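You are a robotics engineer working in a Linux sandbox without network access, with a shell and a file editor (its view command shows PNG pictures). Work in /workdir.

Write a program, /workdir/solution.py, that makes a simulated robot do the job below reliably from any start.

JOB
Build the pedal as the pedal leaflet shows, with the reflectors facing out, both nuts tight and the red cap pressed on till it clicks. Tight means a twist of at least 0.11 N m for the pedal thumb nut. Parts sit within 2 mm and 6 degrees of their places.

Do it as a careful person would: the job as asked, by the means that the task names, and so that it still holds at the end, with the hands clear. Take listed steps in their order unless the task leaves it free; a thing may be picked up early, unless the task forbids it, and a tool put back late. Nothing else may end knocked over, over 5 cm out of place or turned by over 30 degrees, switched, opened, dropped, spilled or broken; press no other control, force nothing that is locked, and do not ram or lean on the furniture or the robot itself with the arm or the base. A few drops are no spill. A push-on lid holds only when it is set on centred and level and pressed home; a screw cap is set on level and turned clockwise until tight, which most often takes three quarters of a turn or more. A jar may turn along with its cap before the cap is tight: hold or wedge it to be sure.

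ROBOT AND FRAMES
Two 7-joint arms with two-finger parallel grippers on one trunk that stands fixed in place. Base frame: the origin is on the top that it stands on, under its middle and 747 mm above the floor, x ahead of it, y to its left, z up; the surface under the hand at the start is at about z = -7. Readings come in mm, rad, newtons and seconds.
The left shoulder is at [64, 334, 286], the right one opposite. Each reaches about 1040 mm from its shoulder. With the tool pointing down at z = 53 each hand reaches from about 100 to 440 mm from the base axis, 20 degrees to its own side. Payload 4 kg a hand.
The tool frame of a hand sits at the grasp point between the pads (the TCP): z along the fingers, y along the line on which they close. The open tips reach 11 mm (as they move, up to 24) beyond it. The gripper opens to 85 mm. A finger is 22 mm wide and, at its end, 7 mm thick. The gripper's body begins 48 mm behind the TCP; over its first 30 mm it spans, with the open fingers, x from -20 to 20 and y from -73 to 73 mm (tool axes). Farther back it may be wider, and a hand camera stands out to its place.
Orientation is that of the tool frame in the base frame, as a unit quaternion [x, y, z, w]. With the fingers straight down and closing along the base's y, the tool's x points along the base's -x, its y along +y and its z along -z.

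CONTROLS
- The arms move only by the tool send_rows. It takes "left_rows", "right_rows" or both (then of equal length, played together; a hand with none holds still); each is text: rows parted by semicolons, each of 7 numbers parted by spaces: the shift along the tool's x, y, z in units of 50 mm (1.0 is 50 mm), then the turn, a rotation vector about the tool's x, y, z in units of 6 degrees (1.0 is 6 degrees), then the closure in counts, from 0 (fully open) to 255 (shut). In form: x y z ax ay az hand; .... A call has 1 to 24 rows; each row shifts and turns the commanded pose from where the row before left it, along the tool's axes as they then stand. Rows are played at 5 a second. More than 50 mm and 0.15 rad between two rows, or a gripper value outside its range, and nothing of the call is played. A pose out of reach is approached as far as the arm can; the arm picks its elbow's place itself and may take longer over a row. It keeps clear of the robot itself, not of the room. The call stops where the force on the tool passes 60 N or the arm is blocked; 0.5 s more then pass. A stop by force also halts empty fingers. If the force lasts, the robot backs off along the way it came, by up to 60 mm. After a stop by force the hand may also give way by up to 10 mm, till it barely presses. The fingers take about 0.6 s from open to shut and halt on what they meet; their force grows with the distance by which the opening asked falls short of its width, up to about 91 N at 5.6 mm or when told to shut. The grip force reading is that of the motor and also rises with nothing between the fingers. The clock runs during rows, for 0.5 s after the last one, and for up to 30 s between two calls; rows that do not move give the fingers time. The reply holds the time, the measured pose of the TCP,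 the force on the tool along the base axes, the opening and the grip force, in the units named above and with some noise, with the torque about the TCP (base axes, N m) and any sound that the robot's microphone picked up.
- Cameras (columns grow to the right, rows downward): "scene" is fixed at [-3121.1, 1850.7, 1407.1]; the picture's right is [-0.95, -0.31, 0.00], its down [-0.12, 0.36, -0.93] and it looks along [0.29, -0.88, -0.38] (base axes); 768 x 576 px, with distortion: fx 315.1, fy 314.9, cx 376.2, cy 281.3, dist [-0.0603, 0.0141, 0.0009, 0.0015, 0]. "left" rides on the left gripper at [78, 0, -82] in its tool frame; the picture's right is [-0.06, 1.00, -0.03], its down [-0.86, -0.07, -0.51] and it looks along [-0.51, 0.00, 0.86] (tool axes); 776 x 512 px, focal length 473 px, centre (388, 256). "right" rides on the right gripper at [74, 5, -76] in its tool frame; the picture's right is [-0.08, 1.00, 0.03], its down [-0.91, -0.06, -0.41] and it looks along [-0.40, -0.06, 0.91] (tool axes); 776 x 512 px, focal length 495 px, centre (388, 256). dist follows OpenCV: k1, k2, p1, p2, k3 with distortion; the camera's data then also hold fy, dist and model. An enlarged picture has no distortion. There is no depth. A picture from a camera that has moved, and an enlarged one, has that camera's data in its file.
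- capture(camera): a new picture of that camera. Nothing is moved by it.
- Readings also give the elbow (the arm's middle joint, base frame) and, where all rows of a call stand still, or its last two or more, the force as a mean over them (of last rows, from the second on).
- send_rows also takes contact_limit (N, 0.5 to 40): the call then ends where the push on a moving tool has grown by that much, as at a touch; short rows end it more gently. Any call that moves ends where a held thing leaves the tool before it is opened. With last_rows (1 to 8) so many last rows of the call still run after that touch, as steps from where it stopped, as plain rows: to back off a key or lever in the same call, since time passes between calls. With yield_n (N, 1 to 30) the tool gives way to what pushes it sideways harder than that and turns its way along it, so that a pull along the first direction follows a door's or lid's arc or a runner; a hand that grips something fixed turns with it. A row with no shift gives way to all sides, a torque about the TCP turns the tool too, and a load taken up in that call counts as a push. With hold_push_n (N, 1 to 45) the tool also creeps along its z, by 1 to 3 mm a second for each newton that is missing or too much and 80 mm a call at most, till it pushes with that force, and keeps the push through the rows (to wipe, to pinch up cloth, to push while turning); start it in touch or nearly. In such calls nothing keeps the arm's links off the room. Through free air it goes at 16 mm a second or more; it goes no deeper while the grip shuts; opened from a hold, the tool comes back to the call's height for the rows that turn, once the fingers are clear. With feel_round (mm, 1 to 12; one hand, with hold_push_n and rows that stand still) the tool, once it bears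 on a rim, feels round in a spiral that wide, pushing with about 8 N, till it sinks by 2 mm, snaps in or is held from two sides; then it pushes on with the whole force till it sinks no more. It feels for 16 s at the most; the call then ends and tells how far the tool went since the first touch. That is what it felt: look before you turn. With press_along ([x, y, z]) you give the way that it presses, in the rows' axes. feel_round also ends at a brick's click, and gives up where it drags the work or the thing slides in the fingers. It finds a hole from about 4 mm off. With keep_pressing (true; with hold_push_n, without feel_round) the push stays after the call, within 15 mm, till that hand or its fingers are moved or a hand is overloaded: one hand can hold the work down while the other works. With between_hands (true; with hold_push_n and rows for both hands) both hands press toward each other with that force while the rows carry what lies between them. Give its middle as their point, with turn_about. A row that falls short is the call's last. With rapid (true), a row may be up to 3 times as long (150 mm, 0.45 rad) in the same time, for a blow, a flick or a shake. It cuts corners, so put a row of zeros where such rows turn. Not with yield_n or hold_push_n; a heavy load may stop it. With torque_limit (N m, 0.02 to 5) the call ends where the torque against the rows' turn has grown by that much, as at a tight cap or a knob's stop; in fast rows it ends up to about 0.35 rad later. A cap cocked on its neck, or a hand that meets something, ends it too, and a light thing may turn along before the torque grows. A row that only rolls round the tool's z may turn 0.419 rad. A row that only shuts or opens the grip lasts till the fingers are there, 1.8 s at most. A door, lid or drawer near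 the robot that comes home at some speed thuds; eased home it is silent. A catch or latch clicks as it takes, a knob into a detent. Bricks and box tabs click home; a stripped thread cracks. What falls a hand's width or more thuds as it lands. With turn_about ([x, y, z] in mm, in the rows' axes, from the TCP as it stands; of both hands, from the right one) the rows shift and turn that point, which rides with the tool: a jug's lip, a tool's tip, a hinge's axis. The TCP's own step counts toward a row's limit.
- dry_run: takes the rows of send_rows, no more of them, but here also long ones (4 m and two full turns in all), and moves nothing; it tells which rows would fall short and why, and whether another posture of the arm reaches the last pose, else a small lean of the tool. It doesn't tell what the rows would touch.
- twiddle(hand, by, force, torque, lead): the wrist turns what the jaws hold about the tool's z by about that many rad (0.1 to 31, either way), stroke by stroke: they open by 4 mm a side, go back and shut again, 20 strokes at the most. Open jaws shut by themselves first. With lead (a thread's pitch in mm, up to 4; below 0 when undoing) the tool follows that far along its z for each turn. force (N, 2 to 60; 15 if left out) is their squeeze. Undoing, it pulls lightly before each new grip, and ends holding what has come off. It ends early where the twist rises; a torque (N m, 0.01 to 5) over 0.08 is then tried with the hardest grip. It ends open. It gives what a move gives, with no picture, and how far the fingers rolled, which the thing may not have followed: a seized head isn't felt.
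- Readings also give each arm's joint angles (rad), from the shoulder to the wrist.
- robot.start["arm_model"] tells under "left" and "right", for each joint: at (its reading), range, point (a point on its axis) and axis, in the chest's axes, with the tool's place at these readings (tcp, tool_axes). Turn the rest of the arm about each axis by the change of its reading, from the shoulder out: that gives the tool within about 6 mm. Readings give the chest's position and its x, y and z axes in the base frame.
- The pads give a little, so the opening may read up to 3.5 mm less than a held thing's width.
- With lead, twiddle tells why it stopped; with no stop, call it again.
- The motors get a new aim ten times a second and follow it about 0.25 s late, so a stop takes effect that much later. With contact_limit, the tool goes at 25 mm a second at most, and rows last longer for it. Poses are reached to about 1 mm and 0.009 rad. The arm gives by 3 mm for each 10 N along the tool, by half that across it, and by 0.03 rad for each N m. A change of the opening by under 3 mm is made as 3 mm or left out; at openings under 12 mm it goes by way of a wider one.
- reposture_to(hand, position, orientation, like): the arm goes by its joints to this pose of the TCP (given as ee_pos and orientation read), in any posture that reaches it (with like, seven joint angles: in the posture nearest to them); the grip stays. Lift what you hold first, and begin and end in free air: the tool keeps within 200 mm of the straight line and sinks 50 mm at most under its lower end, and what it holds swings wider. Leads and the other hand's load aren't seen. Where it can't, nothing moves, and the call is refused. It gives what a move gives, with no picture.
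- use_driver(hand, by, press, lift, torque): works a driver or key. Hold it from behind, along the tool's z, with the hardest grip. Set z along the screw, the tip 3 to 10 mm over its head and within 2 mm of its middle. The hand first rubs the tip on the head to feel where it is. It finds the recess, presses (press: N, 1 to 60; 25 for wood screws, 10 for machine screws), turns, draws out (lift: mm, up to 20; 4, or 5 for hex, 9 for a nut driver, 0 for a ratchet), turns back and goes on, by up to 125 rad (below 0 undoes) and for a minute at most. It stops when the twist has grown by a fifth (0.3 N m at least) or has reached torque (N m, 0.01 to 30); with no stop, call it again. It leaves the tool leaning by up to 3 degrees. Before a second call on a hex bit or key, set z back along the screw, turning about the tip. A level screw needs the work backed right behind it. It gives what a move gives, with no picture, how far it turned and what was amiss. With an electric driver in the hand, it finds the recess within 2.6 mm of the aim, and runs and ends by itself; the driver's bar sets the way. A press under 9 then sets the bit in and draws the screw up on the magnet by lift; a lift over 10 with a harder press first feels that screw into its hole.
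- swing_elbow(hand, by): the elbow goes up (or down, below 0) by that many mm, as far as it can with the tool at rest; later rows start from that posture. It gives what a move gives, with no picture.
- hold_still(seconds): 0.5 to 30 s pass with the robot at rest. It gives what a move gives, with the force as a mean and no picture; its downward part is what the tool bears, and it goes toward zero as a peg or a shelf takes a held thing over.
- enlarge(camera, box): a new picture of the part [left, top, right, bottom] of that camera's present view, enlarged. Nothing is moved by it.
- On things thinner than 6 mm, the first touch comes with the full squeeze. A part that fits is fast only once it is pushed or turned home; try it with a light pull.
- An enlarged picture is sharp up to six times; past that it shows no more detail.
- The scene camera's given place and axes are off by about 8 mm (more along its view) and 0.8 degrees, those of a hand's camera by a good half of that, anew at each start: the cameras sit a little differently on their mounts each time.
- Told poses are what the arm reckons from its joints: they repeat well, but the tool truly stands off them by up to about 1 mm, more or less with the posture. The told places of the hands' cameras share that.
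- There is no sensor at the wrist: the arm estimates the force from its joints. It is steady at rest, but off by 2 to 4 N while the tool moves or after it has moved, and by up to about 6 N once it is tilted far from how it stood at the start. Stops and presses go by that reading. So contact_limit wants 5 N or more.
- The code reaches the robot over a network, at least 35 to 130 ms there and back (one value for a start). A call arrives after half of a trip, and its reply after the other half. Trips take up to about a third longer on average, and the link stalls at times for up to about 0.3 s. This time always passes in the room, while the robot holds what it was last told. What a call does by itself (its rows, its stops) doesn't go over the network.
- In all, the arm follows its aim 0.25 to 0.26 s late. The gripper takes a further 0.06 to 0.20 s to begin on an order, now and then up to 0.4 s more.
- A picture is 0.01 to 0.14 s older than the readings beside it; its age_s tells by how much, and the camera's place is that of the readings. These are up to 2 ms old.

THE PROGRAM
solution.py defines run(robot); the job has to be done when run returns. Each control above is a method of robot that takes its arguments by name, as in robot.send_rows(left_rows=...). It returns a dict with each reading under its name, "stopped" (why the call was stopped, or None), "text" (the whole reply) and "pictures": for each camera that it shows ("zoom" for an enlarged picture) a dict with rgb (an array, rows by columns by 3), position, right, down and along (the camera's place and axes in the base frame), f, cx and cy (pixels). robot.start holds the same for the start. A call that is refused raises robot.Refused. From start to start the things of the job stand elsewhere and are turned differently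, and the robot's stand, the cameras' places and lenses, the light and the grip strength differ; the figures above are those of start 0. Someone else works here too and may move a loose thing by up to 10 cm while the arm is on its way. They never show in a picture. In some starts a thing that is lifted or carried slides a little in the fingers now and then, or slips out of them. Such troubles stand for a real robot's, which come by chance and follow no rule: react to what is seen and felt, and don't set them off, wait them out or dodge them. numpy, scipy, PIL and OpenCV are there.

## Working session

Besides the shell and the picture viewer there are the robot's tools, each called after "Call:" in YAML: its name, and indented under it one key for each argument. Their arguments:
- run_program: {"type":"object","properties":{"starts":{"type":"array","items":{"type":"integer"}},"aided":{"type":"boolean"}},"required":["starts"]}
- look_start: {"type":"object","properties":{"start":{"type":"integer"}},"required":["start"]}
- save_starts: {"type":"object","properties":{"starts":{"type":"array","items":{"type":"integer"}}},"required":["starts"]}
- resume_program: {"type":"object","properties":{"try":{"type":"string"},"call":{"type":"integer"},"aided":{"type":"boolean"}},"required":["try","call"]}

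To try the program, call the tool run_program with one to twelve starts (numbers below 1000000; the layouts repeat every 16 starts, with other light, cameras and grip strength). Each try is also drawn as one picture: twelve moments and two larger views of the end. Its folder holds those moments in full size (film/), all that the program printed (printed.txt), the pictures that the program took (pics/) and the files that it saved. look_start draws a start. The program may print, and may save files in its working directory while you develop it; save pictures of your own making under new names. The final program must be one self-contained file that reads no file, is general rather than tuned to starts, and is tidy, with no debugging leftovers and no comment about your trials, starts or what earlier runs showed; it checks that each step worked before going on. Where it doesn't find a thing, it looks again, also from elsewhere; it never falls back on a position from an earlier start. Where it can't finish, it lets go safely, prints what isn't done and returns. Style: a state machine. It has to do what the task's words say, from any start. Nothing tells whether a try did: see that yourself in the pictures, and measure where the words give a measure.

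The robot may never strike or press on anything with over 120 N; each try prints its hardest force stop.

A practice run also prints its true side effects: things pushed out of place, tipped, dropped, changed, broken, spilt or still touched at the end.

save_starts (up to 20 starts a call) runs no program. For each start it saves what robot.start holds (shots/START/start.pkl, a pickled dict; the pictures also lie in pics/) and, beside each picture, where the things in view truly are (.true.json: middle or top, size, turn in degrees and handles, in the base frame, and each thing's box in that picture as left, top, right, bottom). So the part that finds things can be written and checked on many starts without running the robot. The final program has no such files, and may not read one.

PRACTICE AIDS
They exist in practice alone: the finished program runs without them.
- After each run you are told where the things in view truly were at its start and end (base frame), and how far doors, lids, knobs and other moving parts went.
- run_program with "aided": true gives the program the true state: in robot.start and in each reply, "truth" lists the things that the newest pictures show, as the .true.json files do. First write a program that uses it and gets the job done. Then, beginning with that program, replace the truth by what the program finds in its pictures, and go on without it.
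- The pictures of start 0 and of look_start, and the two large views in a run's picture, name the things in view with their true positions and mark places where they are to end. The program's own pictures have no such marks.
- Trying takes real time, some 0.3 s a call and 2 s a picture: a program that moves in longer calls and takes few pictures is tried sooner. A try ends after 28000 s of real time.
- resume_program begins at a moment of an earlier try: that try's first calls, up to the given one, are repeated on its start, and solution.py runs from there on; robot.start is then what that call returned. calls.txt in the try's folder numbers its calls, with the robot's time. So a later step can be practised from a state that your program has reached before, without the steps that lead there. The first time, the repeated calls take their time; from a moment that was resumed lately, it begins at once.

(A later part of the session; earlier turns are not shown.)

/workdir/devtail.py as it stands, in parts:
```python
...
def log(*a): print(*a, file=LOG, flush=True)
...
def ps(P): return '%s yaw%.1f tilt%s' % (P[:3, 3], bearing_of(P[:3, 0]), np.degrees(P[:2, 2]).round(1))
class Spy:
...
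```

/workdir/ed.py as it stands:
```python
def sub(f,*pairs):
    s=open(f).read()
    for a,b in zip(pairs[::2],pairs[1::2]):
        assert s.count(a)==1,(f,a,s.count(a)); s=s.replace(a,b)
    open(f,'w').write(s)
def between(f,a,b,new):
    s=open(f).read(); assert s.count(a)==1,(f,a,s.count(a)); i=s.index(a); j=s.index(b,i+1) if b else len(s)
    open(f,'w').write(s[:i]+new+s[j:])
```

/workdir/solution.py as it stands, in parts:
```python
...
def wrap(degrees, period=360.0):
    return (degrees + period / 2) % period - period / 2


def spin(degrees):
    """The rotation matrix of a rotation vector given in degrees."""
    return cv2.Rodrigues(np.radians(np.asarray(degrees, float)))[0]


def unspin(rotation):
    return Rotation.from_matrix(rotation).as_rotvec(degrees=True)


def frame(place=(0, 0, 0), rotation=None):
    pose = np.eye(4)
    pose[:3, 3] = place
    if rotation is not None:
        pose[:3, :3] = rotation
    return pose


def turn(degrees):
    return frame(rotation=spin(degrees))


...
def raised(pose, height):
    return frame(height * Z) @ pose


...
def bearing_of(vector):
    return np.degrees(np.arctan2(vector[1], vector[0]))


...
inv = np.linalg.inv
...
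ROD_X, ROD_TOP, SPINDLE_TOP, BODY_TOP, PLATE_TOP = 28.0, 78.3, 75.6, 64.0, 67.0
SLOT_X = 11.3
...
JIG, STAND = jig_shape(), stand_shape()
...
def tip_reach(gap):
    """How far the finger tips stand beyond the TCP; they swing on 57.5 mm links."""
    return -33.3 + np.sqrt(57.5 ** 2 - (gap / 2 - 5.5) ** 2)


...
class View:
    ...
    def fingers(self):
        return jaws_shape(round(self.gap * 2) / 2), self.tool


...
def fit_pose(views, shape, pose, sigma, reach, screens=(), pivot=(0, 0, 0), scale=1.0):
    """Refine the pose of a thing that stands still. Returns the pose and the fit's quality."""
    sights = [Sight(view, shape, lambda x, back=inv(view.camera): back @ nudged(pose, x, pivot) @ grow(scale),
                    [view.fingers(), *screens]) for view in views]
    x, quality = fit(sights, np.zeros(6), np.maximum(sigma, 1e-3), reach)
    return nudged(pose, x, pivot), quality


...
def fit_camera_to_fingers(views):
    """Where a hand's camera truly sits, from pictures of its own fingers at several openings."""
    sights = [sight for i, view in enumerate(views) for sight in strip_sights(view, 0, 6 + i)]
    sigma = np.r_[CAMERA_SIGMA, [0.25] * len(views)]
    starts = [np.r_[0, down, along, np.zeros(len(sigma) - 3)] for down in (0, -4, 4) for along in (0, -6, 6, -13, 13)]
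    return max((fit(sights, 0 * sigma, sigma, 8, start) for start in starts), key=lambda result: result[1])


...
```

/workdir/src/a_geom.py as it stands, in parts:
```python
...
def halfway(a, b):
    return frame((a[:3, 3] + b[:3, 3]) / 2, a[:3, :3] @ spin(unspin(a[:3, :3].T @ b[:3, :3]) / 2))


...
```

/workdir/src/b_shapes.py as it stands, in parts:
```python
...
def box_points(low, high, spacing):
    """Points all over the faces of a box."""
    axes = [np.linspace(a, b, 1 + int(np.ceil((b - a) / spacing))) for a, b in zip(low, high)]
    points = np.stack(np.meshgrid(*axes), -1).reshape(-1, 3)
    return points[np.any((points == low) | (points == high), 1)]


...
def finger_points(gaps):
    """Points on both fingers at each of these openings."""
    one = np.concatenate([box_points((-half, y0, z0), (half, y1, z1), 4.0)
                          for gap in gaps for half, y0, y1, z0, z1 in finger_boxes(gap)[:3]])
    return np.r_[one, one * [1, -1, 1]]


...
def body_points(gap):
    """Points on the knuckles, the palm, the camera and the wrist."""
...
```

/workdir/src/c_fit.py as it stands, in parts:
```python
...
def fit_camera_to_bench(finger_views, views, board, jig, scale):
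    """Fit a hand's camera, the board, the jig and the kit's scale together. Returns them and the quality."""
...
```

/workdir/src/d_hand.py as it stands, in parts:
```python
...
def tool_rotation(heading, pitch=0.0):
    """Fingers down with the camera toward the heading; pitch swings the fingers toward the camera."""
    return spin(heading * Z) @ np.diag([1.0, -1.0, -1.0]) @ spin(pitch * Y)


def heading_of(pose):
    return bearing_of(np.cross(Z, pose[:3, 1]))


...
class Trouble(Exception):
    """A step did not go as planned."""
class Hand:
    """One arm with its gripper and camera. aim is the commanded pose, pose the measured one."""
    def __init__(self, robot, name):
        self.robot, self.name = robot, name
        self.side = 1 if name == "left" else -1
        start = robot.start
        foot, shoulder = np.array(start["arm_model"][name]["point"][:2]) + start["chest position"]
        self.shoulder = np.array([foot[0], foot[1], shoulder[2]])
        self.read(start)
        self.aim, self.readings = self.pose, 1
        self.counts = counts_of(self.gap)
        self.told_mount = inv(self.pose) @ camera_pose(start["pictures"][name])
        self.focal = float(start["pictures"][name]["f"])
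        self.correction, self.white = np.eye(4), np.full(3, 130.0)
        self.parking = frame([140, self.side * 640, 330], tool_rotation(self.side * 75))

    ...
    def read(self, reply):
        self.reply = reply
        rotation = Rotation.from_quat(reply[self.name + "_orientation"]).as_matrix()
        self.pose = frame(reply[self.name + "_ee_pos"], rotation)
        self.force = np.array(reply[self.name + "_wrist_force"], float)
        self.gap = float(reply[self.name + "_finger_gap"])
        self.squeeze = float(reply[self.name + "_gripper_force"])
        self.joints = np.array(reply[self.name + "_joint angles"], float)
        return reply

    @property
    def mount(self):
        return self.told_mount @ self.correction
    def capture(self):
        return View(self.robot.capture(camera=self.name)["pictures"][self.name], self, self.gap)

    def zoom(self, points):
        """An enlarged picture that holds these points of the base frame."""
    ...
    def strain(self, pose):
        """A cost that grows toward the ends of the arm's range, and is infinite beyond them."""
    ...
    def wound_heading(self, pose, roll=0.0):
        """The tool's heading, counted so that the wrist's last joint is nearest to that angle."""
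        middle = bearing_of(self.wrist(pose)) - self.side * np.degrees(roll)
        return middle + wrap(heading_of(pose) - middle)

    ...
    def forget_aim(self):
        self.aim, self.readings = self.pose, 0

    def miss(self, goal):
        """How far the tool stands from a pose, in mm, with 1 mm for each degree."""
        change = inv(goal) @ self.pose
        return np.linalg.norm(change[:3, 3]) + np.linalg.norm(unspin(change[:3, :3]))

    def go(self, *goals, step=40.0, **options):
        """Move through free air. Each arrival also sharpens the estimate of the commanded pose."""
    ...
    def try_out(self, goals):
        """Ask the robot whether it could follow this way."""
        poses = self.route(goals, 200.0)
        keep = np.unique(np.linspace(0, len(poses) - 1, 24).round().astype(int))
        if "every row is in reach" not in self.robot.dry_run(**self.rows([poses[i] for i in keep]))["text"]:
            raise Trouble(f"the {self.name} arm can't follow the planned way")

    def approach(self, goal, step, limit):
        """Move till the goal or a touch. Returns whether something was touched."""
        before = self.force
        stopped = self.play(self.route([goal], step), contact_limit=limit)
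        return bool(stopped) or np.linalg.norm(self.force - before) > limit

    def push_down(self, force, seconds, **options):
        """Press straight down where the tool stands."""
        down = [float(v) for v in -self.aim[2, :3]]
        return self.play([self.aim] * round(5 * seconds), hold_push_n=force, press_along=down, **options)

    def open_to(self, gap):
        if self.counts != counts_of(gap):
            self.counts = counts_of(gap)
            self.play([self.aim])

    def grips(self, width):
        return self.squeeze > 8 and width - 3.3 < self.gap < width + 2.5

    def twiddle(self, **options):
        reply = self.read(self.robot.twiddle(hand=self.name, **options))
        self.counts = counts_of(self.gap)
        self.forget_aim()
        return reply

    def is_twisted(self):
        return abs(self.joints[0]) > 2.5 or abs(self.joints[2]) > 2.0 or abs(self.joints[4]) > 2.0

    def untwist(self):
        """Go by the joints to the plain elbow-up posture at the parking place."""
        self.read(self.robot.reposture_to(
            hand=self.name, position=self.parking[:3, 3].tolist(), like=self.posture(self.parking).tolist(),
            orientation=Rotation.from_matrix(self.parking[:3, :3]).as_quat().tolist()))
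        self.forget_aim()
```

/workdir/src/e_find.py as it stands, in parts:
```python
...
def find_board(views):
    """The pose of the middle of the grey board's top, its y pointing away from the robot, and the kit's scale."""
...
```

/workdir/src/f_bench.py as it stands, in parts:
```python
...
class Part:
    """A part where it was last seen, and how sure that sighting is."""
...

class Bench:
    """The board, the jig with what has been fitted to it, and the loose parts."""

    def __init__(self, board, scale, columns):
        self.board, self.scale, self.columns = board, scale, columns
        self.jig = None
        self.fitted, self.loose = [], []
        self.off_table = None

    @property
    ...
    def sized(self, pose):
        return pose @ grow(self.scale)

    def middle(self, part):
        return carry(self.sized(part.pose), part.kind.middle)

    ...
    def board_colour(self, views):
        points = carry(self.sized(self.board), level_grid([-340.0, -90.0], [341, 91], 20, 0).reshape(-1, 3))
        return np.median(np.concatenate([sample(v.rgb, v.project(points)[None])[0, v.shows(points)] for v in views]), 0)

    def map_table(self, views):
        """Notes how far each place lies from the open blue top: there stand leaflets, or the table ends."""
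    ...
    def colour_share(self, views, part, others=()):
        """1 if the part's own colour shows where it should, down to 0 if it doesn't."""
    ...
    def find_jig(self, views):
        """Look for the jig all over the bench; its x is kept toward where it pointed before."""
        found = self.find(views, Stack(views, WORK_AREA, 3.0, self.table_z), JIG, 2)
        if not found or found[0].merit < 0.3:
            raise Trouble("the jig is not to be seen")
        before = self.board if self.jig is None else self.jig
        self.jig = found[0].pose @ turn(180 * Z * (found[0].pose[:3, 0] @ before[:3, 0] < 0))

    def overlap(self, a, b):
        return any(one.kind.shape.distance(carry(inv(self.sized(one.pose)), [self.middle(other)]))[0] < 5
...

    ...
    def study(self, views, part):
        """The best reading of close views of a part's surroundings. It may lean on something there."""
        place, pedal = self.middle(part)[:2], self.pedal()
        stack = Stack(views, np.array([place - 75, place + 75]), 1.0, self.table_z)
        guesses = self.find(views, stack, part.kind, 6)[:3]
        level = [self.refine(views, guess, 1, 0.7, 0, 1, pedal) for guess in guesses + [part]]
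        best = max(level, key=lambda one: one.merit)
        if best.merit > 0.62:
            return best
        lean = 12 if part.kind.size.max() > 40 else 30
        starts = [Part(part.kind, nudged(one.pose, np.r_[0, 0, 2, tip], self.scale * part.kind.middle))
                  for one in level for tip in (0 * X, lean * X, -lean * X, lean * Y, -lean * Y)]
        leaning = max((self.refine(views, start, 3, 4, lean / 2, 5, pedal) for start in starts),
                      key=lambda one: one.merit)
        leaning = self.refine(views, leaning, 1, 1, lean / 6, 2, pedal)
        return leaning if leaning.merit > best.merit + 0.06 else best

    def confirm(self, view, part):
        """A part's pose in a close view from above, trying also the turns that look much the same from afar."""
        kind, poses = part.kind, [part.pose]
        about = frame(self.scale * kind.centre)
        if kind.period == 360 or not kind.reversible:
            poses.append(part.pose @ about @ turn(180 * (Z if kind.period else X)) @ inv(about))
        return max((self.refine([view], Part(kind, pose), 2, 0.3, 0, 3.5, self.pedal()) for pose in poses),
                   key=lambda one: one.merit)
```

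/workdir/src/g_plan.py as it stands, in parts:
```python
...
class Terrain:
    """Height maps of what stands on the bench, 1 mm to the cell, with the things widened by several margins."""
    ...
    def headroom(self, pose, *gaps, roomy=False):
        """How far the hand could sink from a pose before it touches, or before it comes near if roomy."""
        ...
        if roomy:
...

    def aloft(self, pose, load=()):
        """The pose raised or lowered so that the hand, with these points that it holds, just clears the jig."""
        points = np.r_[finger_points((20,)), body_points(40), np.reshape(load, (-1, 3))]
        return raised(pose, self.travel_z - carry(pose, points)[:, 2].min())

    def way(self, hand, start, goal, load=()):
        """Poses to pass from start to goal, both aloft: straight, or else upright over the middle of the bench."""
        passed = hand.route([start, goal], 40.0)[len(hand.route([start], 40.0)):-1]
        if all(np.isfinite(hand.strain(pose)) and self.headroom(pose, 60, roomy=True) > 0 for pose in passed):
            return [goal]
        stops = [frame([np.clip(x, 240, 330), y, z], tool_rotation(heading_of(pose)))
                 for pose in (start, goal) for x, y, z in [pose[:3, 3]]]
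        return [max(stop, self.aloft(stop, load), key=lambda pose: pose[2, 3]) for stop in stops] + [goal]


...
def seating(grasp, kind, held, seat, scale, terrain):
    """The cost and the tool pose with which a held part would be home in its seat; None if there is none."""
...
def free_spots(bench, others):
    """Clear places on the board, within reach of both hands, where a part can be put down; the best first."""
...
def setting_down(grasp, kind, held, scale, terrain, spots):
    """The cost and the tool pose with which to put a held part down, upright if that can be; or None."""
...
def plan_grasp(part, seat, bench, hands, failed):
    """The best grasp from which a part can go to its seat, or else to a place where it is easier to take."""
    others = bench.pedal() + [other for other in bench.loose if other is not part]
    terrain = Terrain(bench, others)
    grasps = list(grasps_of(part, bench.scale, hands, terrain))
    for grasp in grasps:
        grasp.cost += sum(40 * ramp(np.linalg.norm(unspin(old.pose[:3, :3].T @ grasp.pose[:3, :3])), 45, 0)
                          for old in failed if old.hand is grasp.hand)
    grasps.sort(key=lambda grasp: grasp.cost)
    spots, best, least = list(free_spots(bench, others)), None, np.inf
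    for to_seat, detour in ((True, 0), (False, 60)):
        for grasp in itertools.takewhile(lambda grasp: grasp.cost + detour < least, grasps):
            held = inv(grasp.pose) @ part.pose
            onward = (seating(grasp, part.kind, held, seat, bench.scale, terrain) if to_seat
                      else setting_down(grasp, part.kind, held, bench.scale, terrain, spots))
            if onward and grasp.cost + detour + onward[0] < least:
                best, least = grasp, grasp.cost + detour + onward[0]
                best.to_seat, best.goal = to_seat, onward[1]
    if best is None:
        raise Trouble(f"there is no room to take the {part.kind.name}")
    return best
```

```bash
cd /workdir && python3 - <<'E'
from ed import *
sub('src/g_plan.py','((True, 0), (False, 60))','((True, 0), (False, 35))',
'''        """The pose raised or lowered so that the hand, with these points that it holds, just clears the jig."""
        points = np.r_[finger_points((20,)), body_points(40), np.reshape(load, (-1, 3))]
        return raised(pose, self.travel_z - carry(pose, points)[:, 2].min())
''','''        """The pose raised, if need be, so that the hand and the points that it holds clear the jig."""
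        points = np.r_[finger_points((20,)), body_points(40), np.reshape(load, (-1, 3))]
        return raised(pose, max(0, self.travel_z - carry(pose, points)[:, 2].min()))
''',
'''        return [max(stop, self.aloft(stop, load), key=lambda pose: pose[2, 3]) for stop in stops] + [goal]''',
'''        return [self.aloft(stop, load) for stop in stops] + [goal]''')
between('src/f_bench.py','    def confirm(self, view, part):',None,'''    def twins(self, part, pivot):
        """The part, and the part turned about a pivot in the way that looks much the same from afar."""
        kind, about = part.kind, frame(self.scale * pivot)
        if kind.period != 360 and kind.reversible:
            return [part]
        return [part, Part(kind, part.pose @ about @ turn(180 * (Z if kind.period else X)) @ inv(about))]

    def confirm(self, view, part):
        """A loose part's pose in a close view from above."""
        return best_of(self.refine([view], twin, 2, 0.3, 0, 3.5, self.pedal())
                       for twin in self.twins(part, part.kind.centre))

    def follow_jig(self, view, others=()):
        """Measure the jig anew in a close view. Returns whether it was still about where it had been."""
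        level = raised(self.jig, self.board_z + self.scale * JIG_RISE - self.jig[2, 3])
        seen = self.refine([view], Part(JIG, level), 2, 0.3, 0, 4, [*self.pedal()[1:], *others])
        if seen.merit > 0.35:
            self.jig = seen.pose
        return seen.merit > 0.35

    def block_at(self, x):
        return next(part for part in self.fitted if part.kind is BLOCK and part.pose[0, 3] * x > 0)

    def follow_block(self, view, x, others=()):
        """Measure how the tread block on one side stands on its rod. Returns by how much it is turned."""
        block = self.block_at(x)
        rest = [part for part in self.pedal() if part.kind is not BLOCK]
        seen = self.refine([view], Part(BLOCK, self.jig @ block.pose), 0.8, 0.2, 0, 2, [*rest, *others])
        block.pose = inv(self.jig) @ seen.pose
        return wrap(bearing_of(block.pose[:3, 0]), 180)

    def seat(self, step):
        if step.kind is REFLECTOR:
            return self.jig @ self.block_at(step.x).pose @ frame(self.scale * SLOT_X * X)
        return self.jig @ frame(self.scale * (step.x * X + step.z * Z), spin(180 * Z * (step.x < 0)))

    def find_on_jig(self, view, step):
        """The best reading of a step's part on the jig: home, stuck on its way down, or the wrong way round."""
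        seat, pedal = self.seat(step), self.pedal()
        readings = [self.refine([view], twin, 0.3, 1.5, 1.5, 1.5, pedal)
                    for height in np.arange(0, self.scale * (step.entry - step.z) + 2, 3)
                    for twin in self.twins(Part(step.kind, raised(seat, height)), step.kind.middle)]
        return readings[0] if readings[0].merit > best_of(readings).merit - 0.04 else best_of(readings)

    def find_in_hand(self, view, kind, held):
        """Where a held part sits in the tool frame: about as it was taken, unless it has plainly slid."""
        pivot = carry(inv(held), (tip_reach(view.gap) - kind.bite) * Z)
        twist = 1.0 if kind.period else 0.1
        readings = []
        for sigma, reach, handicap in (([0.4, 0.7, 0.4, 0.7, 1.5, twist], 2, 0), ([3, 1, 5, 1.5, 8, twist], 9, 0.08)):
            pose, quality = fit_pose([view], kind.shape, view.tool @ held, sigma, reach, (), pivot, self.scale, view.tool)
            merit = quality * self.colour_share([view], Part(kind, pose)) - handicap
            readings.append(Part(kind, inv(view.tool) @ pose, merit))
        return best_of(readings)
''')
sub('src/f_bench.py','''class Bench:
''','''def best_of(parts):
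    return max(parts, key=lambda part: part.merit)


class Bench:
''','best = max(level, key=lambda one: one.merit)','best = best_of(level)',
'''        leaning = max((self.refine(views, start, 3, 4, lean / 2, 5, pedal) for start in starts),
                      key=lambda one: one.merit)
''','''        leaning = best_of(self.refine(views, start, 3, 4, lean / 2, 5, pedal) for start in starts)
''')
sub('src/d_hand.py','''        self.read(start)
''','''        self.clicked = False
        self.read(start)
''','''        return reply

    @property
    def mount''','''        self.clicked |= any("sound" in line and "click" in line for line in reply["text"].splitlines())
        return reply

    @property
    def mount''')
E
cat > src/h_job.py <<'E'


# --------------------------------------------------------------------------- the job

# Where the tool stands to look over its half of the bench: x, y toward its own side, z and pitch.
OUTLOOKS = [(280, 470, 340, 22), (260, 400, 310, 5), (280, 280, 340, 22),
            (260, 210, 310, 5), (280, 90, 340, 22), (260, 20, 310, 5)]
SAFE_HEIGHT = 330.0
SQUEEZE = 4.0
NUT_TORQUE, NUT_PITCH = 0.25, 0.8
SURE = 0.3
PATIENCE = 45


class State(enum.Enum):
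    SURVEY = "learn the cameras, the board, the jig and the loose parts"
    CHOOSE = "choose a part for the leaflet's next step"
    SEARCH = "look over the whole bench again"
    INSPECT = "look closely at a doubtful part from two sides"
    PICK = "take the part"
    SET_DOWN = "stand the part on the board, to take it in another way"
    CARRY = "bring the part over its seat and measure both"
    INSERT = "feel the part into its seat and let go"
    CHECK = "see whether the part is home"
    PRESS = "press the part home with the finger tips"
    SQUARE = "turn a tread block straight"
    TIGHTEN = "screw a nut down"
    RECOVER = "get clear after a mishap"
    WITHDRAW = "take the hands away"
    DONE = "stop"


class Job:
    """The state machine. Each state is a method of the same name that returns the next state."""

    def __init__(self, robot):
        self.robot = robot
        self.hands = [Hand(robot, "right"), Hand(robot, "left")]
        self.hand = self.hands[1]
        self.bench = None
        self.steps = list(LEAFLET)
        self.mistaken, self.sweeps = [], 0
        self.part = self.grasp = self.held = None
        self.begin_step()

    def begin_step(self):
        self.visits = dict.fromkeys(State, 0)
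        self.failed = []
        self.placed = self.fastened = False

    @property
    def step(self):
        return self.steps[0]

    def run(self):
        state = State.SURVEY
        while state is not State.DONE:
            self.visits[state] += 1
            if sum(self.visits.values()) > PATIENCE:
                state = State.WITHDRAW
            state = self.attempt(getattr(self, state.name.lower())) or State.RECOVER
        if self.steps:
            print("Not done:", ", ".join(step.title for step in self.steps))
        else:
            print("The pedal is built.")

    def attempt(self, action):
        try:
            return action()
        except (Trouble, self.robot.Refused) as trouble:
            print(f"{action.__name__}: {trouble}")
            return None

    # ---- getting about

    def terrain(self):
        return Terrain(self.bench, self.bench.pedal() + self.bench.loose)

    def load(self):
        """Points of the held part in the tool frame."""
        return np.zeros((0, 3)) if self.held is None else self.bench.points(Part(self.step.kind, self.held))

    def lift(self):
        hand = self.hand
        if self.bench is None:
            clear = raised(hand.aim, max(0, SAFE_HEIGHT - hand.aim[2, 3]))
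        else:
            clear = self.terrain().aloft(hand.aim, self.load())
        if clear[2, 3] > hand.aim[2, 3] + 2:
            hand.go(clear, step=15)

    def travel(self, goal, *then):
        """Bring the working hand over a pose, high enough to clear everything, if it can also go on from there."""
        hand, terrain, load = self.hand, self.terrain(), self.load()
        start = terrain.aloft(hand.aim, load)
        way = [start, *terrain.way(hand, start, terrain.aloft(goal, load), load)]
        hand.try_out([*way, *then])
        hand.go(*way)

    def park(self):
        if self.bench is None:
            self.lift()
            self.hand.go(self.hand.parking)
        else:
            self.travel(self.hand.parking)
        if self.hand.is_twisted():
            self.hand.untwist()

    def use(self, hand):
        """One hand works at a time; the other waits beside its shoulder."""
        if hand is not self.hand or hand.is_twisted():
            self.park()
        self.hand = hand

    def stances(self, hand, place, headings):
        """Upright poses of a hand over a place, each with its cost, the easiest first."""
        terrain = self.terrain()
        poses = [terrain.aloft(frame(place, tool_rotation(heading)), self.load()) for heading in headings]
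        poses = [raised(pose, max(0, -terrain.headroom(pose, 85, roomy=True))) for pose in poses]
        now = hand.wound_heading(hand.aim, hand.joints[6])
        costs = [hand.strain(pose) + abs(hand.wound_heading(pose) - now) / 40 + pose[2, 3] / 20 for pose in poses]
        return sorted(zip(costs, poses), key=lambda stance: stance[0])

    def stand_over(self, place, headings):
        self.travel(self.stances(self.hand, place, headings)[0][1])

    def at_seat(self, x, z, gap):
        """The upright pose with the finger tips at a place on the jig, closing across the line of the rods."""
        along = bearing_of(self.bench.jig[:3, 0])
        place = carry(self.bench.sized(self.bench.jig), [x, 0, z]) + tip_reach(gap) * Z
        return frame(place, self.stances(self.hand, place, [along, along + 180])[0][1][:3, :3])

    # ---- looking

    def sweep(self, hand):
        """Pictures of a hand's half of the bench; each round takes them from other places."""
        self.use(hand)
        self.lift()
        hand.open_to(85)
        heading, aside = [(0, 0), (25, -45), (-25, 45)][self.sweeps // 2 % 3]
        self.sweeps += 1
        views = []
        for x, y, z, pitch in OUTLOOKS:
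            hand.go(frame([x, hand.side * y + aside, z], tool_rotation(heading, pitch)))
            views.append(hand.capture())
        return views

    def look_round(self, place, points):
        """Two close views of some points, from sides that lie well apart."""
        self.hand.open_to(85)
        self.stand_over(place, range(0, 360, 30))
        first = self.hand.zoom(points)
        self.stand_over(place, heading_of(self.hand.aim) + np.arange(120, 241, 30))
        return [first, self.hand.zoom(points)]

    def look_at_jig(self):
        """A close view in which the jig is measured anew. If it has gone, it is looked for from higher up."""
        hand, bench = self.hand, self.bench
        carried = [] if self.held is None else [Part(self.step.kind, hand.pose @ self.held)]
        view = hand.zoom(np.concatenate([bench.points(part) for part in bench.pedal() + carried]))
        if bench.follow_jig(view, carried):
            return view
        views = []
        for aside in (-90, 90):
            self.travel(frame([260, bench.jig[1, 3] + aside, SAFE_HEIGHT], tool_rotation(0, 12)))
            views.append(hand.capture())
        bench.find_jig(views)
        raise Trouble("the jig was not where it had been")

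    def sight_load(self, view):
        seen = self.bench.find_in_hand(view, self.step.kind, self.held)
        if not self.hand.grips(self.grasp.width):
            raise Trouble(f"the {self.step.kind.name} has left the fingers")
        if seen.merit > 0.15:
            self.held = seen.pose

    def take_stock(self, views):
        self.bench.take_stock(views, [step.kind for step in self.steps], self.mistaken)

    def update(self, seen):
        """Replace the chosen part by a newer sighting of it."""
        self.bench.loose = [part for part in self.bench.loose if part is not self.part] + [seen]
        self.part = seen

    # ---- states

    def survey(self):
        self.bench, far, fingers = None, {}, {}
        for hand in self.hands:
            far[hand] = self.sweep(hand)
            fingers[hand] = far[hand][-1:]
            for gap in (50, 20):
                hand.open_to(gap)
                fingers[hand].append(hand.capture())
            hand.correction = fit_camera_to_fingers(fingers[hand])
        views = sum(far.values(), [])
        board, scale, quality = find_board(views)
        if quality < SURE:
            raise Trouble("the board is not to be seen")
        bench = Bench(board, scale, [np.zeros(2)] + [hand.shoulder[:2] for hand in self.hands])
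        for hand in self.hands:
            hand.white = bench.board_colour(far[hand])
        bench.map_table(views)
        bench.find_jig(views)
        self.bench, fits = bench, []
        for hand in self.hands[::-1]:
            self.use(hand)
            near = self.look_round(bench.jig[:3, 3] + 140 * Z, bench.points(Part(JIG, bench.jig)))
            hand.correction, *fitted = fit_camera_to_bench(fingers[hand], far[hand] + near, board, bench.jig, scale)
            fits.append(fitted)
        boards, jigs, scales, _ = zip(*fits)
        bench.board, bench.jig, bench.scale = halfway(*boards), halfway(*jigs), np.mean(scales)
        bench.board[2, 3] = bench.jig[2, 3] - bench.scale * JIG_RISE
        self.take_stock(views)
        return State.CHOOSE

    def choose(self):
        if not self.steps:
            return State.WITHDRAW
        parts = [part for part in self.bench.loose if part.kind is self.step.kind]
        if not parts:
            return State.SEARCH
        self.part = best_of(parts)
        return State.PICK if self.part.upright and self.part.merit > SURE and not self.failed else State.INSPECT

    def search(self):
        views = sum((self.sweep(hand) for hand in sorted(self.hands, key=lambda hand: hand is not self.hand)), [])
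        self.bench.find_jig(views)
        self.take_stock(views)
        return State.CHOOSE

    def inspect(self):
        bench, place = self.bench, self.bench.middle(self.part)
        self.use(min(self.hands, key=lambda hand: self.stances(hand, place, range(0, 360, 60))[2][0]
                     + 4 * (hand is not self.hand)))
        seen = bench.study(self.look_round(place, box_points(place - [45, 45, 10], place + [45, 45, 30], 90)), self.part)
        if seen.merit > SURE and not any(bench.overlap(seen, part) for part in bench.loose if part is not self.part):
            self.update(seen)
            return State.PICK
        print(f"inspect: no {self.part.kind.name} is where one was thought to be")
        self.mistaken.append(self.part)
        return State.SEARCH

    def pick(self):
        bench, planned = self.bench, self.part
        grasp = self.grasp = plan_grasp(planned, bench.seat(self.step), bench, self.hands, self.failed)
        hand, held = grasp.hand, inv(grasp.pose) @ planned.pose
        self.failed.append(grasp)
        self.use(hand)
        self.travel(grasp.pose, grasp.pose)
        hand.open_to(max(grasp.opening, 45))
        views = [hand.zoom(bench.points(planned))]
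        seen = bench.confirm(views[0], planned)
        if seen.merit < SURE:
            self.failed.pop()
            return State.INSPECT
        self.update(seen)
        if np.linalg.norm(bench.points(seen) - bench.points(planned), axis=1).max() > 3:
            self.failed.pop()
            return State.PICK
        hand.open_to(grasp.opening)
        hand.go(raised(seen.pose @ inv(held), 22 + planned.kind.size[2] / 4), step=20)
        views.append(hand.zoom(bench.points(seen)))
        seen = bench.refine(views, seen, 1, 0.5, 0, 1.5, bench.pedal())
        if bench.refine(views[1:], seen, 0.3, 0.3, 0, 0, bench.pedal()).merit < SURE / 2:
            raise Trouble(f"the {seen.kind.name} is no longer under the fingers")
        goal = seen.pose @ inv(held)
        if hand.approach(goal, 5, 8) and hand.miss(goal) > 3:
            raise Trouble(f"the fingers met something on their way to the {seen.kind.name}")
        offset = carry(inv(hand.pose), goal[:3, 3]) * [1, 0, 1]
        hand.open_to(grasp.width - SQUEEZE)
        if not hand.grips(grasp.width):
            raise Trouble(f"the fingers closed to {hand.gap:.1f} mm, not on the {seen.kind.name}")
        self.failed.pop()
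        self.held, self.placed = frame(offset) @ held, False
        bench.loose.remove(self.part)
        self.lift()
        return State.CARRY if grasp.to_seat else State.SET_DOWN

    def let_go(self):
        self.hand.open_to(self.grasp.width + 8)
        self.held = None
        self.lift()

    def set_down(self):
        hand, bench, kind = self.hand, self.bench, self.step.kind
        self.sight_load(hand.zoom(carry(hand.pose, self.load())))
        spots = list(free_spots(bench, bench.pedal() + bench.loose))
        plan = setting_down(self.grasp, kind, self.held, bench.scale, self.terrain(), spots)
        if plan is None:
            raise Trouble(f"there is no place to stand the {kind.name}")
        goal = plan[1]
        self.travel(goal, goal)
        if hand.approach(raised(goal, 4), 5, 8):
            raise Trouble(f"something is in the way where the {kind.name} was to stand")
        hand.approach(raised(goal, -1), 1, 5)
        self.update(Part(kind, goal @ self.held, 1.0))
        self.let_go()
        return State.CHOOSE

    def carry(self):
        bench, grasp, step = self.bench, self.grasp, self.step
        plan = seating(grasp, step.kind, self.held, bench.seat(step), bench.scale, self.terrain())
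        if plan:
            self.travel(plan[1])
            view = self.look_at_jig()
            self.sight_load(view)
            if step.kind is REFLECTOR:
                bench.follow_block(view, step.x, [Part(step.kind, view.tool @ self.held)])
            plan = seating(grasp, step.kind, self.held, bench.seat(step), bench.scale, self.terrain())
        if not plan:
            return State.SET_DOWN
        grasp.goal = plan[1]
        return State.INSERT

    def insert(self):
        hand, step, home, scale = self.hand, self.step, self.grasp.goal, self.bench.scale
        entry = scale * (step.entry - step.z)
        last = max(scale * (step.rest - step.z), 1 - self.terrain().headroom(home, self.grasp.width, self.grasp.width + 8))
        hand.clicked, self.placed = False, True
        hand.go(raised(home, entry + 4), step=10)
        for level, pace, limit in ((max(entry - 6, last), 1, 7), (last, 4, 10)):
            for _ in range(3):
                above = hand.aim[2, 3] - home[2, 3]
                if above > level:
                    hand.approach(raised(hand.aim, level - above), pace, limit)
                stuck_at = hand.pose[2, 3] - home[2, 3]
                if stuck_at < level + 2:
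                    break
                hand.push_down(12, 1, feel_round=3)
                if hand.pose[2, 3] - home[2, 3] > max(stuck_at - 1.5, level + 2):
                    raise Trouble(f"the {step.title} stops {stuck_at:.1f} mm above its seat")
        self.let_go()
        return {NUT: State.TIGHTEN, CAP: State.PRESS}.get(step.kind, State.CHECK)

    def check(self):
        bench, step = self.bench, self.step
        seat = bench.seat(step)
        aslant = [35, -35] if step.x else [35, -35, 145, -145]
        self.hand.open_to(60)
        self.stand_over(seat[:3, 3], bearing_of(seat[:3, 0]) + np.array(aslant))
        view = self.look_at_jig()
        seen = bench.find_on_jig(view, step)
        if seen.merit < SURE:
            print(f"check: the {step.title} is not on the jig")
            self.placed = False
            return State.SEARCH
        off = inv(bench.seat(step)) @ seen.pose
        right_way = off[0, 0] > 0 and off[2, 2] > 0
        if right_way and off[2, 3] < 1.5 and (self.fastened or step.kind not in (NUT, CAP)):
            if step.kind is REFLECTOR and abs(bench.follow_block(view, step.x, [seen])) > 3.5:
                return State.SQUARE
            bench.fitted.append(Part(step.kind, inv(bench.jig) @ bench.seat(step)))
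            print(f"The {self.steps.pop(0).title} is home.")
            self.begin_step()
            return State.CHOOSE
        print(f"check: the {step.title} stands {off[2, 3]:.1f} mm high" + ", the wrong way round" * (not right_way))
        remedy = State.TIGHTEN if step.kind is NUT else State.PRESS
        if right_way and self.visits[remedy] < 2 * self.visits[State.INSERT]:
            return remedy
        self.update(seen)
        return State.PICK

    def press(self):
        hand, step = self.hand, self.step
        goal = self.at_seat(step.x, step.z + step.kind.size[2] - 1, step.straddle)
        self.travel(raised(goal, step.entry - step.z + 8), goal)
        hand.open_to(step.straddle)
        if hand.approach(goal, 4, 7):
            hand.push_down(20, 1.5)
            if not hand.clicked:
                hand.push_down(45, 2)
        self.fastened = hand.clicked
        self.lift()
        return State.CHECK

    def square(self):
        hand, width = self.hand, self.bench.scale * BLOCK.size[1]
        goal = self.at_seat(np.sign(self.step.x) * (ROD_X + 4), BODY_TOP - 12, width)
        self.travel(goal, goal)
        hand.open_to(width + 12)
        if hand.approach(goal, 5, 8):
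            raise Trouble("the fingers met something beside the tread block")
        hand.open_to(width - SQUEEZE)
        hand.open_to(width + 12)
        self.lift()
        return State.CHECK

    def tighten(self):
        hand, gap = self.hand, self.bench.scale * NUT.size[0] + 8
        grip = self.at_seat(self.step.x, SPINDLE_TOP + 0.5, gap)
        self.travel(grip, grip)
        hand.open_to(gap)
        stops = 0
        for _ in range(8):
            if hand.approach(frame(grip[:3, 3], tool_rotation(heading_of(hand.aim))), 5, 8):
                raise Trouble("the fingers met something beside the nut")
            reply = hand.twiddle(by=1.5 if stops else 16, force=20, torque=NUT_TORQUE, lead=NUT_PITCH)
            stops = stops + 1 if "torque asked" in (reply["stopped"] or "") else 0
            if stops == 2:
                break
        self.fastened = stops == 2
        self.lift()
        return State.CHECK

    def recover(self):
        hand = self.hand
        hand.forget_aim()
        if self.held is not None and hand.grips(self.grasp.width):
            self.lift()
            self.placed = False
            if self.visits[State.RECOVER] % 3:
                return State.CARRY
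            self.failed.append(self.grasp)
            return State.SET_DOWN
        lost, self.held = self.held is not None, None
        hand.open_to(hand.gap + 10)
        self.lift()
        if self.bench is None or not (self.bench.loose or self.bench.fitted):
            return State.SURVEY
        return State.CHECK if self.placed else State.SEARCH if lost else State.CHOOSE

    def withdraw(self):
        if self.held is not None:
            self.attempt(self.lift)
            self.attempt(self.set_down)
        if self.held is not None:
            self.attempt(self.lower_and_let_go)
        self.attempt(self.park)
        return State.DONE

    def lower_and_let_go(self):
        self.hand.approach(raised(self.hand.aim, self.bench.table_z - self.hand.aim[2, 3]), 5, 6)
        self.let_go()


def run(robot):
    Job(robot).run()
E
cat > devjob.py <<'E'

KN={'bearing':'pedal bearing','barrel':'pedal barrel','tread block':'rubber tread block','reflector':'pedal reflector','end plate':'pedal end plate','thumb nut':'pedal thumb nut','red cap':'dust cap','jig':'pedal spindle in its jig'}
def instrument(robot):
    import traceback
    def tr(b, p):
        c = carry(b.sized(p.pose), p.kind.centre if p.kind is not JIG else [0, 0, 18.55]); T = [t for t in robot.truth or [] if t['name'] == KN[p.kind.name]]
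        if not T: return ''
        t = min(T, key=lambda t: np.linalg.norm(t['centre'] - c)); return ' | err%s yaw%d tilt%d' % ((c - t['centre']).round(1), t['yaw'], t['tilt'])
    def ds(b, p): return '%s m%.2f %s%s' % (p.kind.name, p.merit, ps(p.pose), tr(b, p))
    def wrapm(cls, name, fmt):
        f = getattr(cls, name)
        def g(s, *a, **k):
            t = time.process_time(); r = f(s, *a, **k); log('   ', name, '#%d' % (robot.n - 1), '%.1fs' % (time.process_time() - t), fmt(s, r, *a)); return r
        g.__name__ = name; setattr(cls, name, g)
    ref = Bench.refine
    def refine(s, *a, **k): s.last = ref(s, *a, **k); return s.last
    Bench.refine = refine
    wrapm(Bench, 'confirm', lambda s, r, v, p: ds(s, r) + ' moved%s' % (r.pose[:3, 3] - p.pose[:3, 3]).round(1))
    wrapm(Bench, 'study', lambda s, r, *a: ds(s, r))
    wrapm(Bench, 'follow_jig', lambda s, r, *a: ds(s, s.last))
    wrapm(Bench, 'find_jig', lambda s, r, *a: ps(s.jig))
    wrapm(Bench, 'follow_block', lambda s, r, *a: 'm%.2f ' % s.last.merit + ps(inv(s.jig) @ s.last.pose) + tr(s, s.last))
    wrapm(Bench, 'find_on_jig', lambda s, r, v, st: '%s m%.2f ' % (st.title, r.merit) + ps(inv(s.seat(st)) @ r.pose) + tr(s, r))
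    wrapm(Bench, 'find_in_hand', lambda s, r, v, k, h: '%s m%.2f d%s r%s' % (k.name, r.merit, carry(r.pose, k.middle) - carry(h, k.middle), unspin(r.pose[:3, :3] @ h[:3, :3].T)) + tr(s, Part(k, v.tool @ r.pose)))
    wrapm(Bench, 'take_stock', lambda s, r, *a: 'scale %.3f board %s\n' % (s.scale, ps(s.board)) + '\n'.join('        %s m%.2f %s' % (p.kind.name, p.merit, ps(p.pose)) for p in s.loose))
    G = globals(); pg, fb = plan_grasp, fit_camera_to_bench
    def plan(*a):
        g = pg(*a); log('    plan', g.hand.name, g.pose[:3, 3], 'head%.0f pitch%.0f w%.1f open%.0f cost%.0f' % (heading_of(g.pose), np.degrees(np.arcsin(g.pose[2, 0])), g.width, g.opening, g.cost), 'seat' if g.to_seat else 'STAGE'); return g
    def fitb(fv, v, *a):
        r = fb(fv, v, *a); log('    cal', v[0].hand.name, v[0].hand.correction[:3, 3], '->', r[0][:3, 3], unspin(r[0][:3, :3]), 'board', ps(r[1]), 'jig', ps(r[2]), np.round(r[3:], 3).tolist()); return r
    G['plan_grasp'], G['fit_camera_to_bench'] = plan, fitb
    pr = print
    def prn(*a, **k):
        if 'file' not in k: log('  >>', *a)
        pr(*a, **k)
    G['print'] = prn
    at = Job.attempt
    def attempt(s, action):
        log(action.__name__.upper(), s.steps[0].title if s.steps else '', 'call', robot.calls, 't%.0f' % robot.last['time_s']); pr('#', action.__name__.upper(), file=robot.full)
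        save_state(s, action.__name__, robot)
        return at(s, action)
    Job.attempt = attempt
KINDS = {k.name: k for k in (BEARING, BARREL, BLOCK, REFLECTOR, PLATE, NUT, CAP, JIG)}
def freeze(o, job, memo):
    if isinstance(o, Kind): return ('@kind', o.name)
    if isinstance(o, Step): return ('@step', LEAFLET.index(o))
    if isinstance(o, State): return ('@state', o.name)
    if isinstance(o, Spy): return ('@robot',)
    if isinstance(o, (Part, Bench, Grasp, Hand)):
        if id(o) in memo: return ('@ref', id(o))
        memo.add(id(o)); return ('@obj', id(o), type(o).__name__, [(k, freeze(v, job, memo)) for k, v in vars(o).items() if k not in ('reply', 'last')])
    if isinstance(o, list): return [freeze(v, job, memo) for v in o]
    if isinstance(o, dict): return ('@dict', [(freeze(k, job, memo), freeze(v, job, memo)) for k, v in o.items()])
    return o
def thaw(o, robot, memo):
    if isinstance(o, list): return [thaw(v, robot, memo) for v in o]
    if isinstance(o, tuple) and o and isinstance(o[0], str) and o[0][0] == '@':
        t = o[0][1:]
        if t == 'obj':
            r = memo[o[1]] = object.__new__(globals()[o[2]])
            for k, v in o[3]: setattr(r, k, thaw(v, robot, memo))
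            return r
        if t == 'dict': return {thaw(k, robot, memo): thaw(v, robot, memo) for k, v in o[1]}
        return robot if t == 'robot' else memo[o[1]] if t == 'ref' else KINDS[o[1]] if t == 'kind' else LEAFLET[o[1]] if t == 'step' else State[o[1]]
    return o
STATES = []
def save_state(job, name, robot):
    STATES.append((robot.calls, robot.n, name, freeze(vars(job), job, set())))
    pickle.dump(STATES, open('states.pkl', 'wb'))
RESUME = None
def run(robot):
    import traceback
    robot = Spy(robot); instrument(robot)
    try:
        if RESUME:
            import base64, zlib
            name, st = pickle.loads(zlib.decompress(base64.b64decode(RESUME)))
            job = object.__new__(Job); vars(job).update(thaw(st, robot, {}))
            for h in job.hands: h.read(robot.start)
            if 'experiment' in globals(): name = experiment(job, robot)
            if name: job.run(State[name.upper()])
        else:
            Job(robot).run()
    except Exception:
        log(traceback.format_exc()); raise
E
python3 - <<'E'
from ed import *
sub('src/h_job.py','''    def run(self):
        state = State.SURVEY
''','''    def run(self, state=State.SURVEY):
''')
E
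cat > mk.py <<'E'
# mk.py [final] | mk.py RUN CALL [exp.py]
import sys,glob,pickle,base64,zlib
s=''.join(open(f).read() for f in sorted(glob.glob('src/*.py')))
a=sys.argv[1:]
if a!=['final']:
    s+=open('devtail.py').read()+open('devjob.py').read()
    if len(a)>=2:
        st=[x for x in pickle.load(open(f'runs/{a[0]}/states.pkl','rb')) if x[0]==int(a[1])][0]; print('resume in',st[2])
        s+='RESUME=%r\n'%base64.b64encode(zlib.compress(pickle.dumps(st[2:])))
    if len(a) in (1,3): s+=open(a[-1]).read()
compile(s,'solution.py','exec'); open('solution.py','w').write(s)
E
python3 mk.py; grep -n "sound" runs/0*/moves.txt | head -5; python3 -m pyflakes --version; cat runs/010_start3/calls.txt | head -8
```

```text
1 5.4 s send_rows
2 8.1 s send_rows
3 11.4 s send_rows
4 12.2 s send_rows
5 12.2 s capture
6 13.4 s send_rows
7 13.5 s capture
8 14.6 s send_rows
python3.13: No module named pyflakes
```

Call:
run_program:
  starts: [3]
  aided: true

```text
start 3: the program ran to its end; ended at 1405 s after 642 calls; force stops 0; side effects: none; picture: runs/015_start3/film.png
truly, at the start (base frame, mm): rubber tread block middle [292.0, -152.0, 41.0], turned -177.0 degrees; pedal end plate middle [352.0, -229.0, 23.0], turned 112.0 degrees; pedal thumb nut middle [308.0, -234.0, 16.0], turned 97.0 degrees; cassette leaflet middle [556.0, 249.0, 123.0], turned -84.0 degrees; pedal leaflet middle [546.0, -244.0, 123.0], turned -77.0 degrees; pedal board middle [268.0, -12.0, 11.0], turned -84.0 degrees; pedal spindle in its jig middle [213.0, -18.0, 69.0], turned -84.0 degrees
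truly, at the end (base frame, mm): pedal bearing middle [214.0, -18.0, 110.0], turned 40.0 degrees; pedal barrel middle [214.0, -19.0, 82.0], turned -4.0 degrees; rubber tread block middle [211.0, 12.0, 82.0], turned 96.0 degrees; rubber tread block middle [217.0, -48.0, 82.0], turned -83.0 degrees; pedal end plate middle [214.0, -19.0, 115.0], turned -84.0 degrees; pedal thumb nut middle [211.0, 10.0, 124.0], turned -157.0 degrees; pedal thumb nut middle [217.0, -46.0, 124.0], turned -7.0 degrees; dust cap middle [215.0, -30.0, 125.0], turned 12.0 degrees
The lower bearing is home.
The barrel is home.
check: the upper bearing stands 5.9 mm high
check: the upper bearing stands 3.8 mm high
check: the upper bearing stands 3.7 mm high
pick: the fingers closed to 15.1 mm, not on the bearing
The upper bearing is home.
The first tread block is home.
The second tread block is home.
check: the first reflector stands 1.9 mm high
The first reflector is home.
The second reflector is home.
pick: the fingers closed to 19.2 mm, not on the end plate
The end plate is home.
The first thumb nut is home.
The second thumb nut is home.
check: the red cap is not on the jig
inspect: no red cap is where one was thought to be
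inspect: no red cap is where one was thought to be
inspect: no red cap is where one was thought to be
pick: there is no room to take the red cap
pick: there is no room to take the red cap
pick: there is no room to take the red cap
pick: there is no room to take the red cap
pick: there is no room to take the red cap
pick: there is no room to take the red cap
pick: there is no room to take the red cap
Not done: red cap
```

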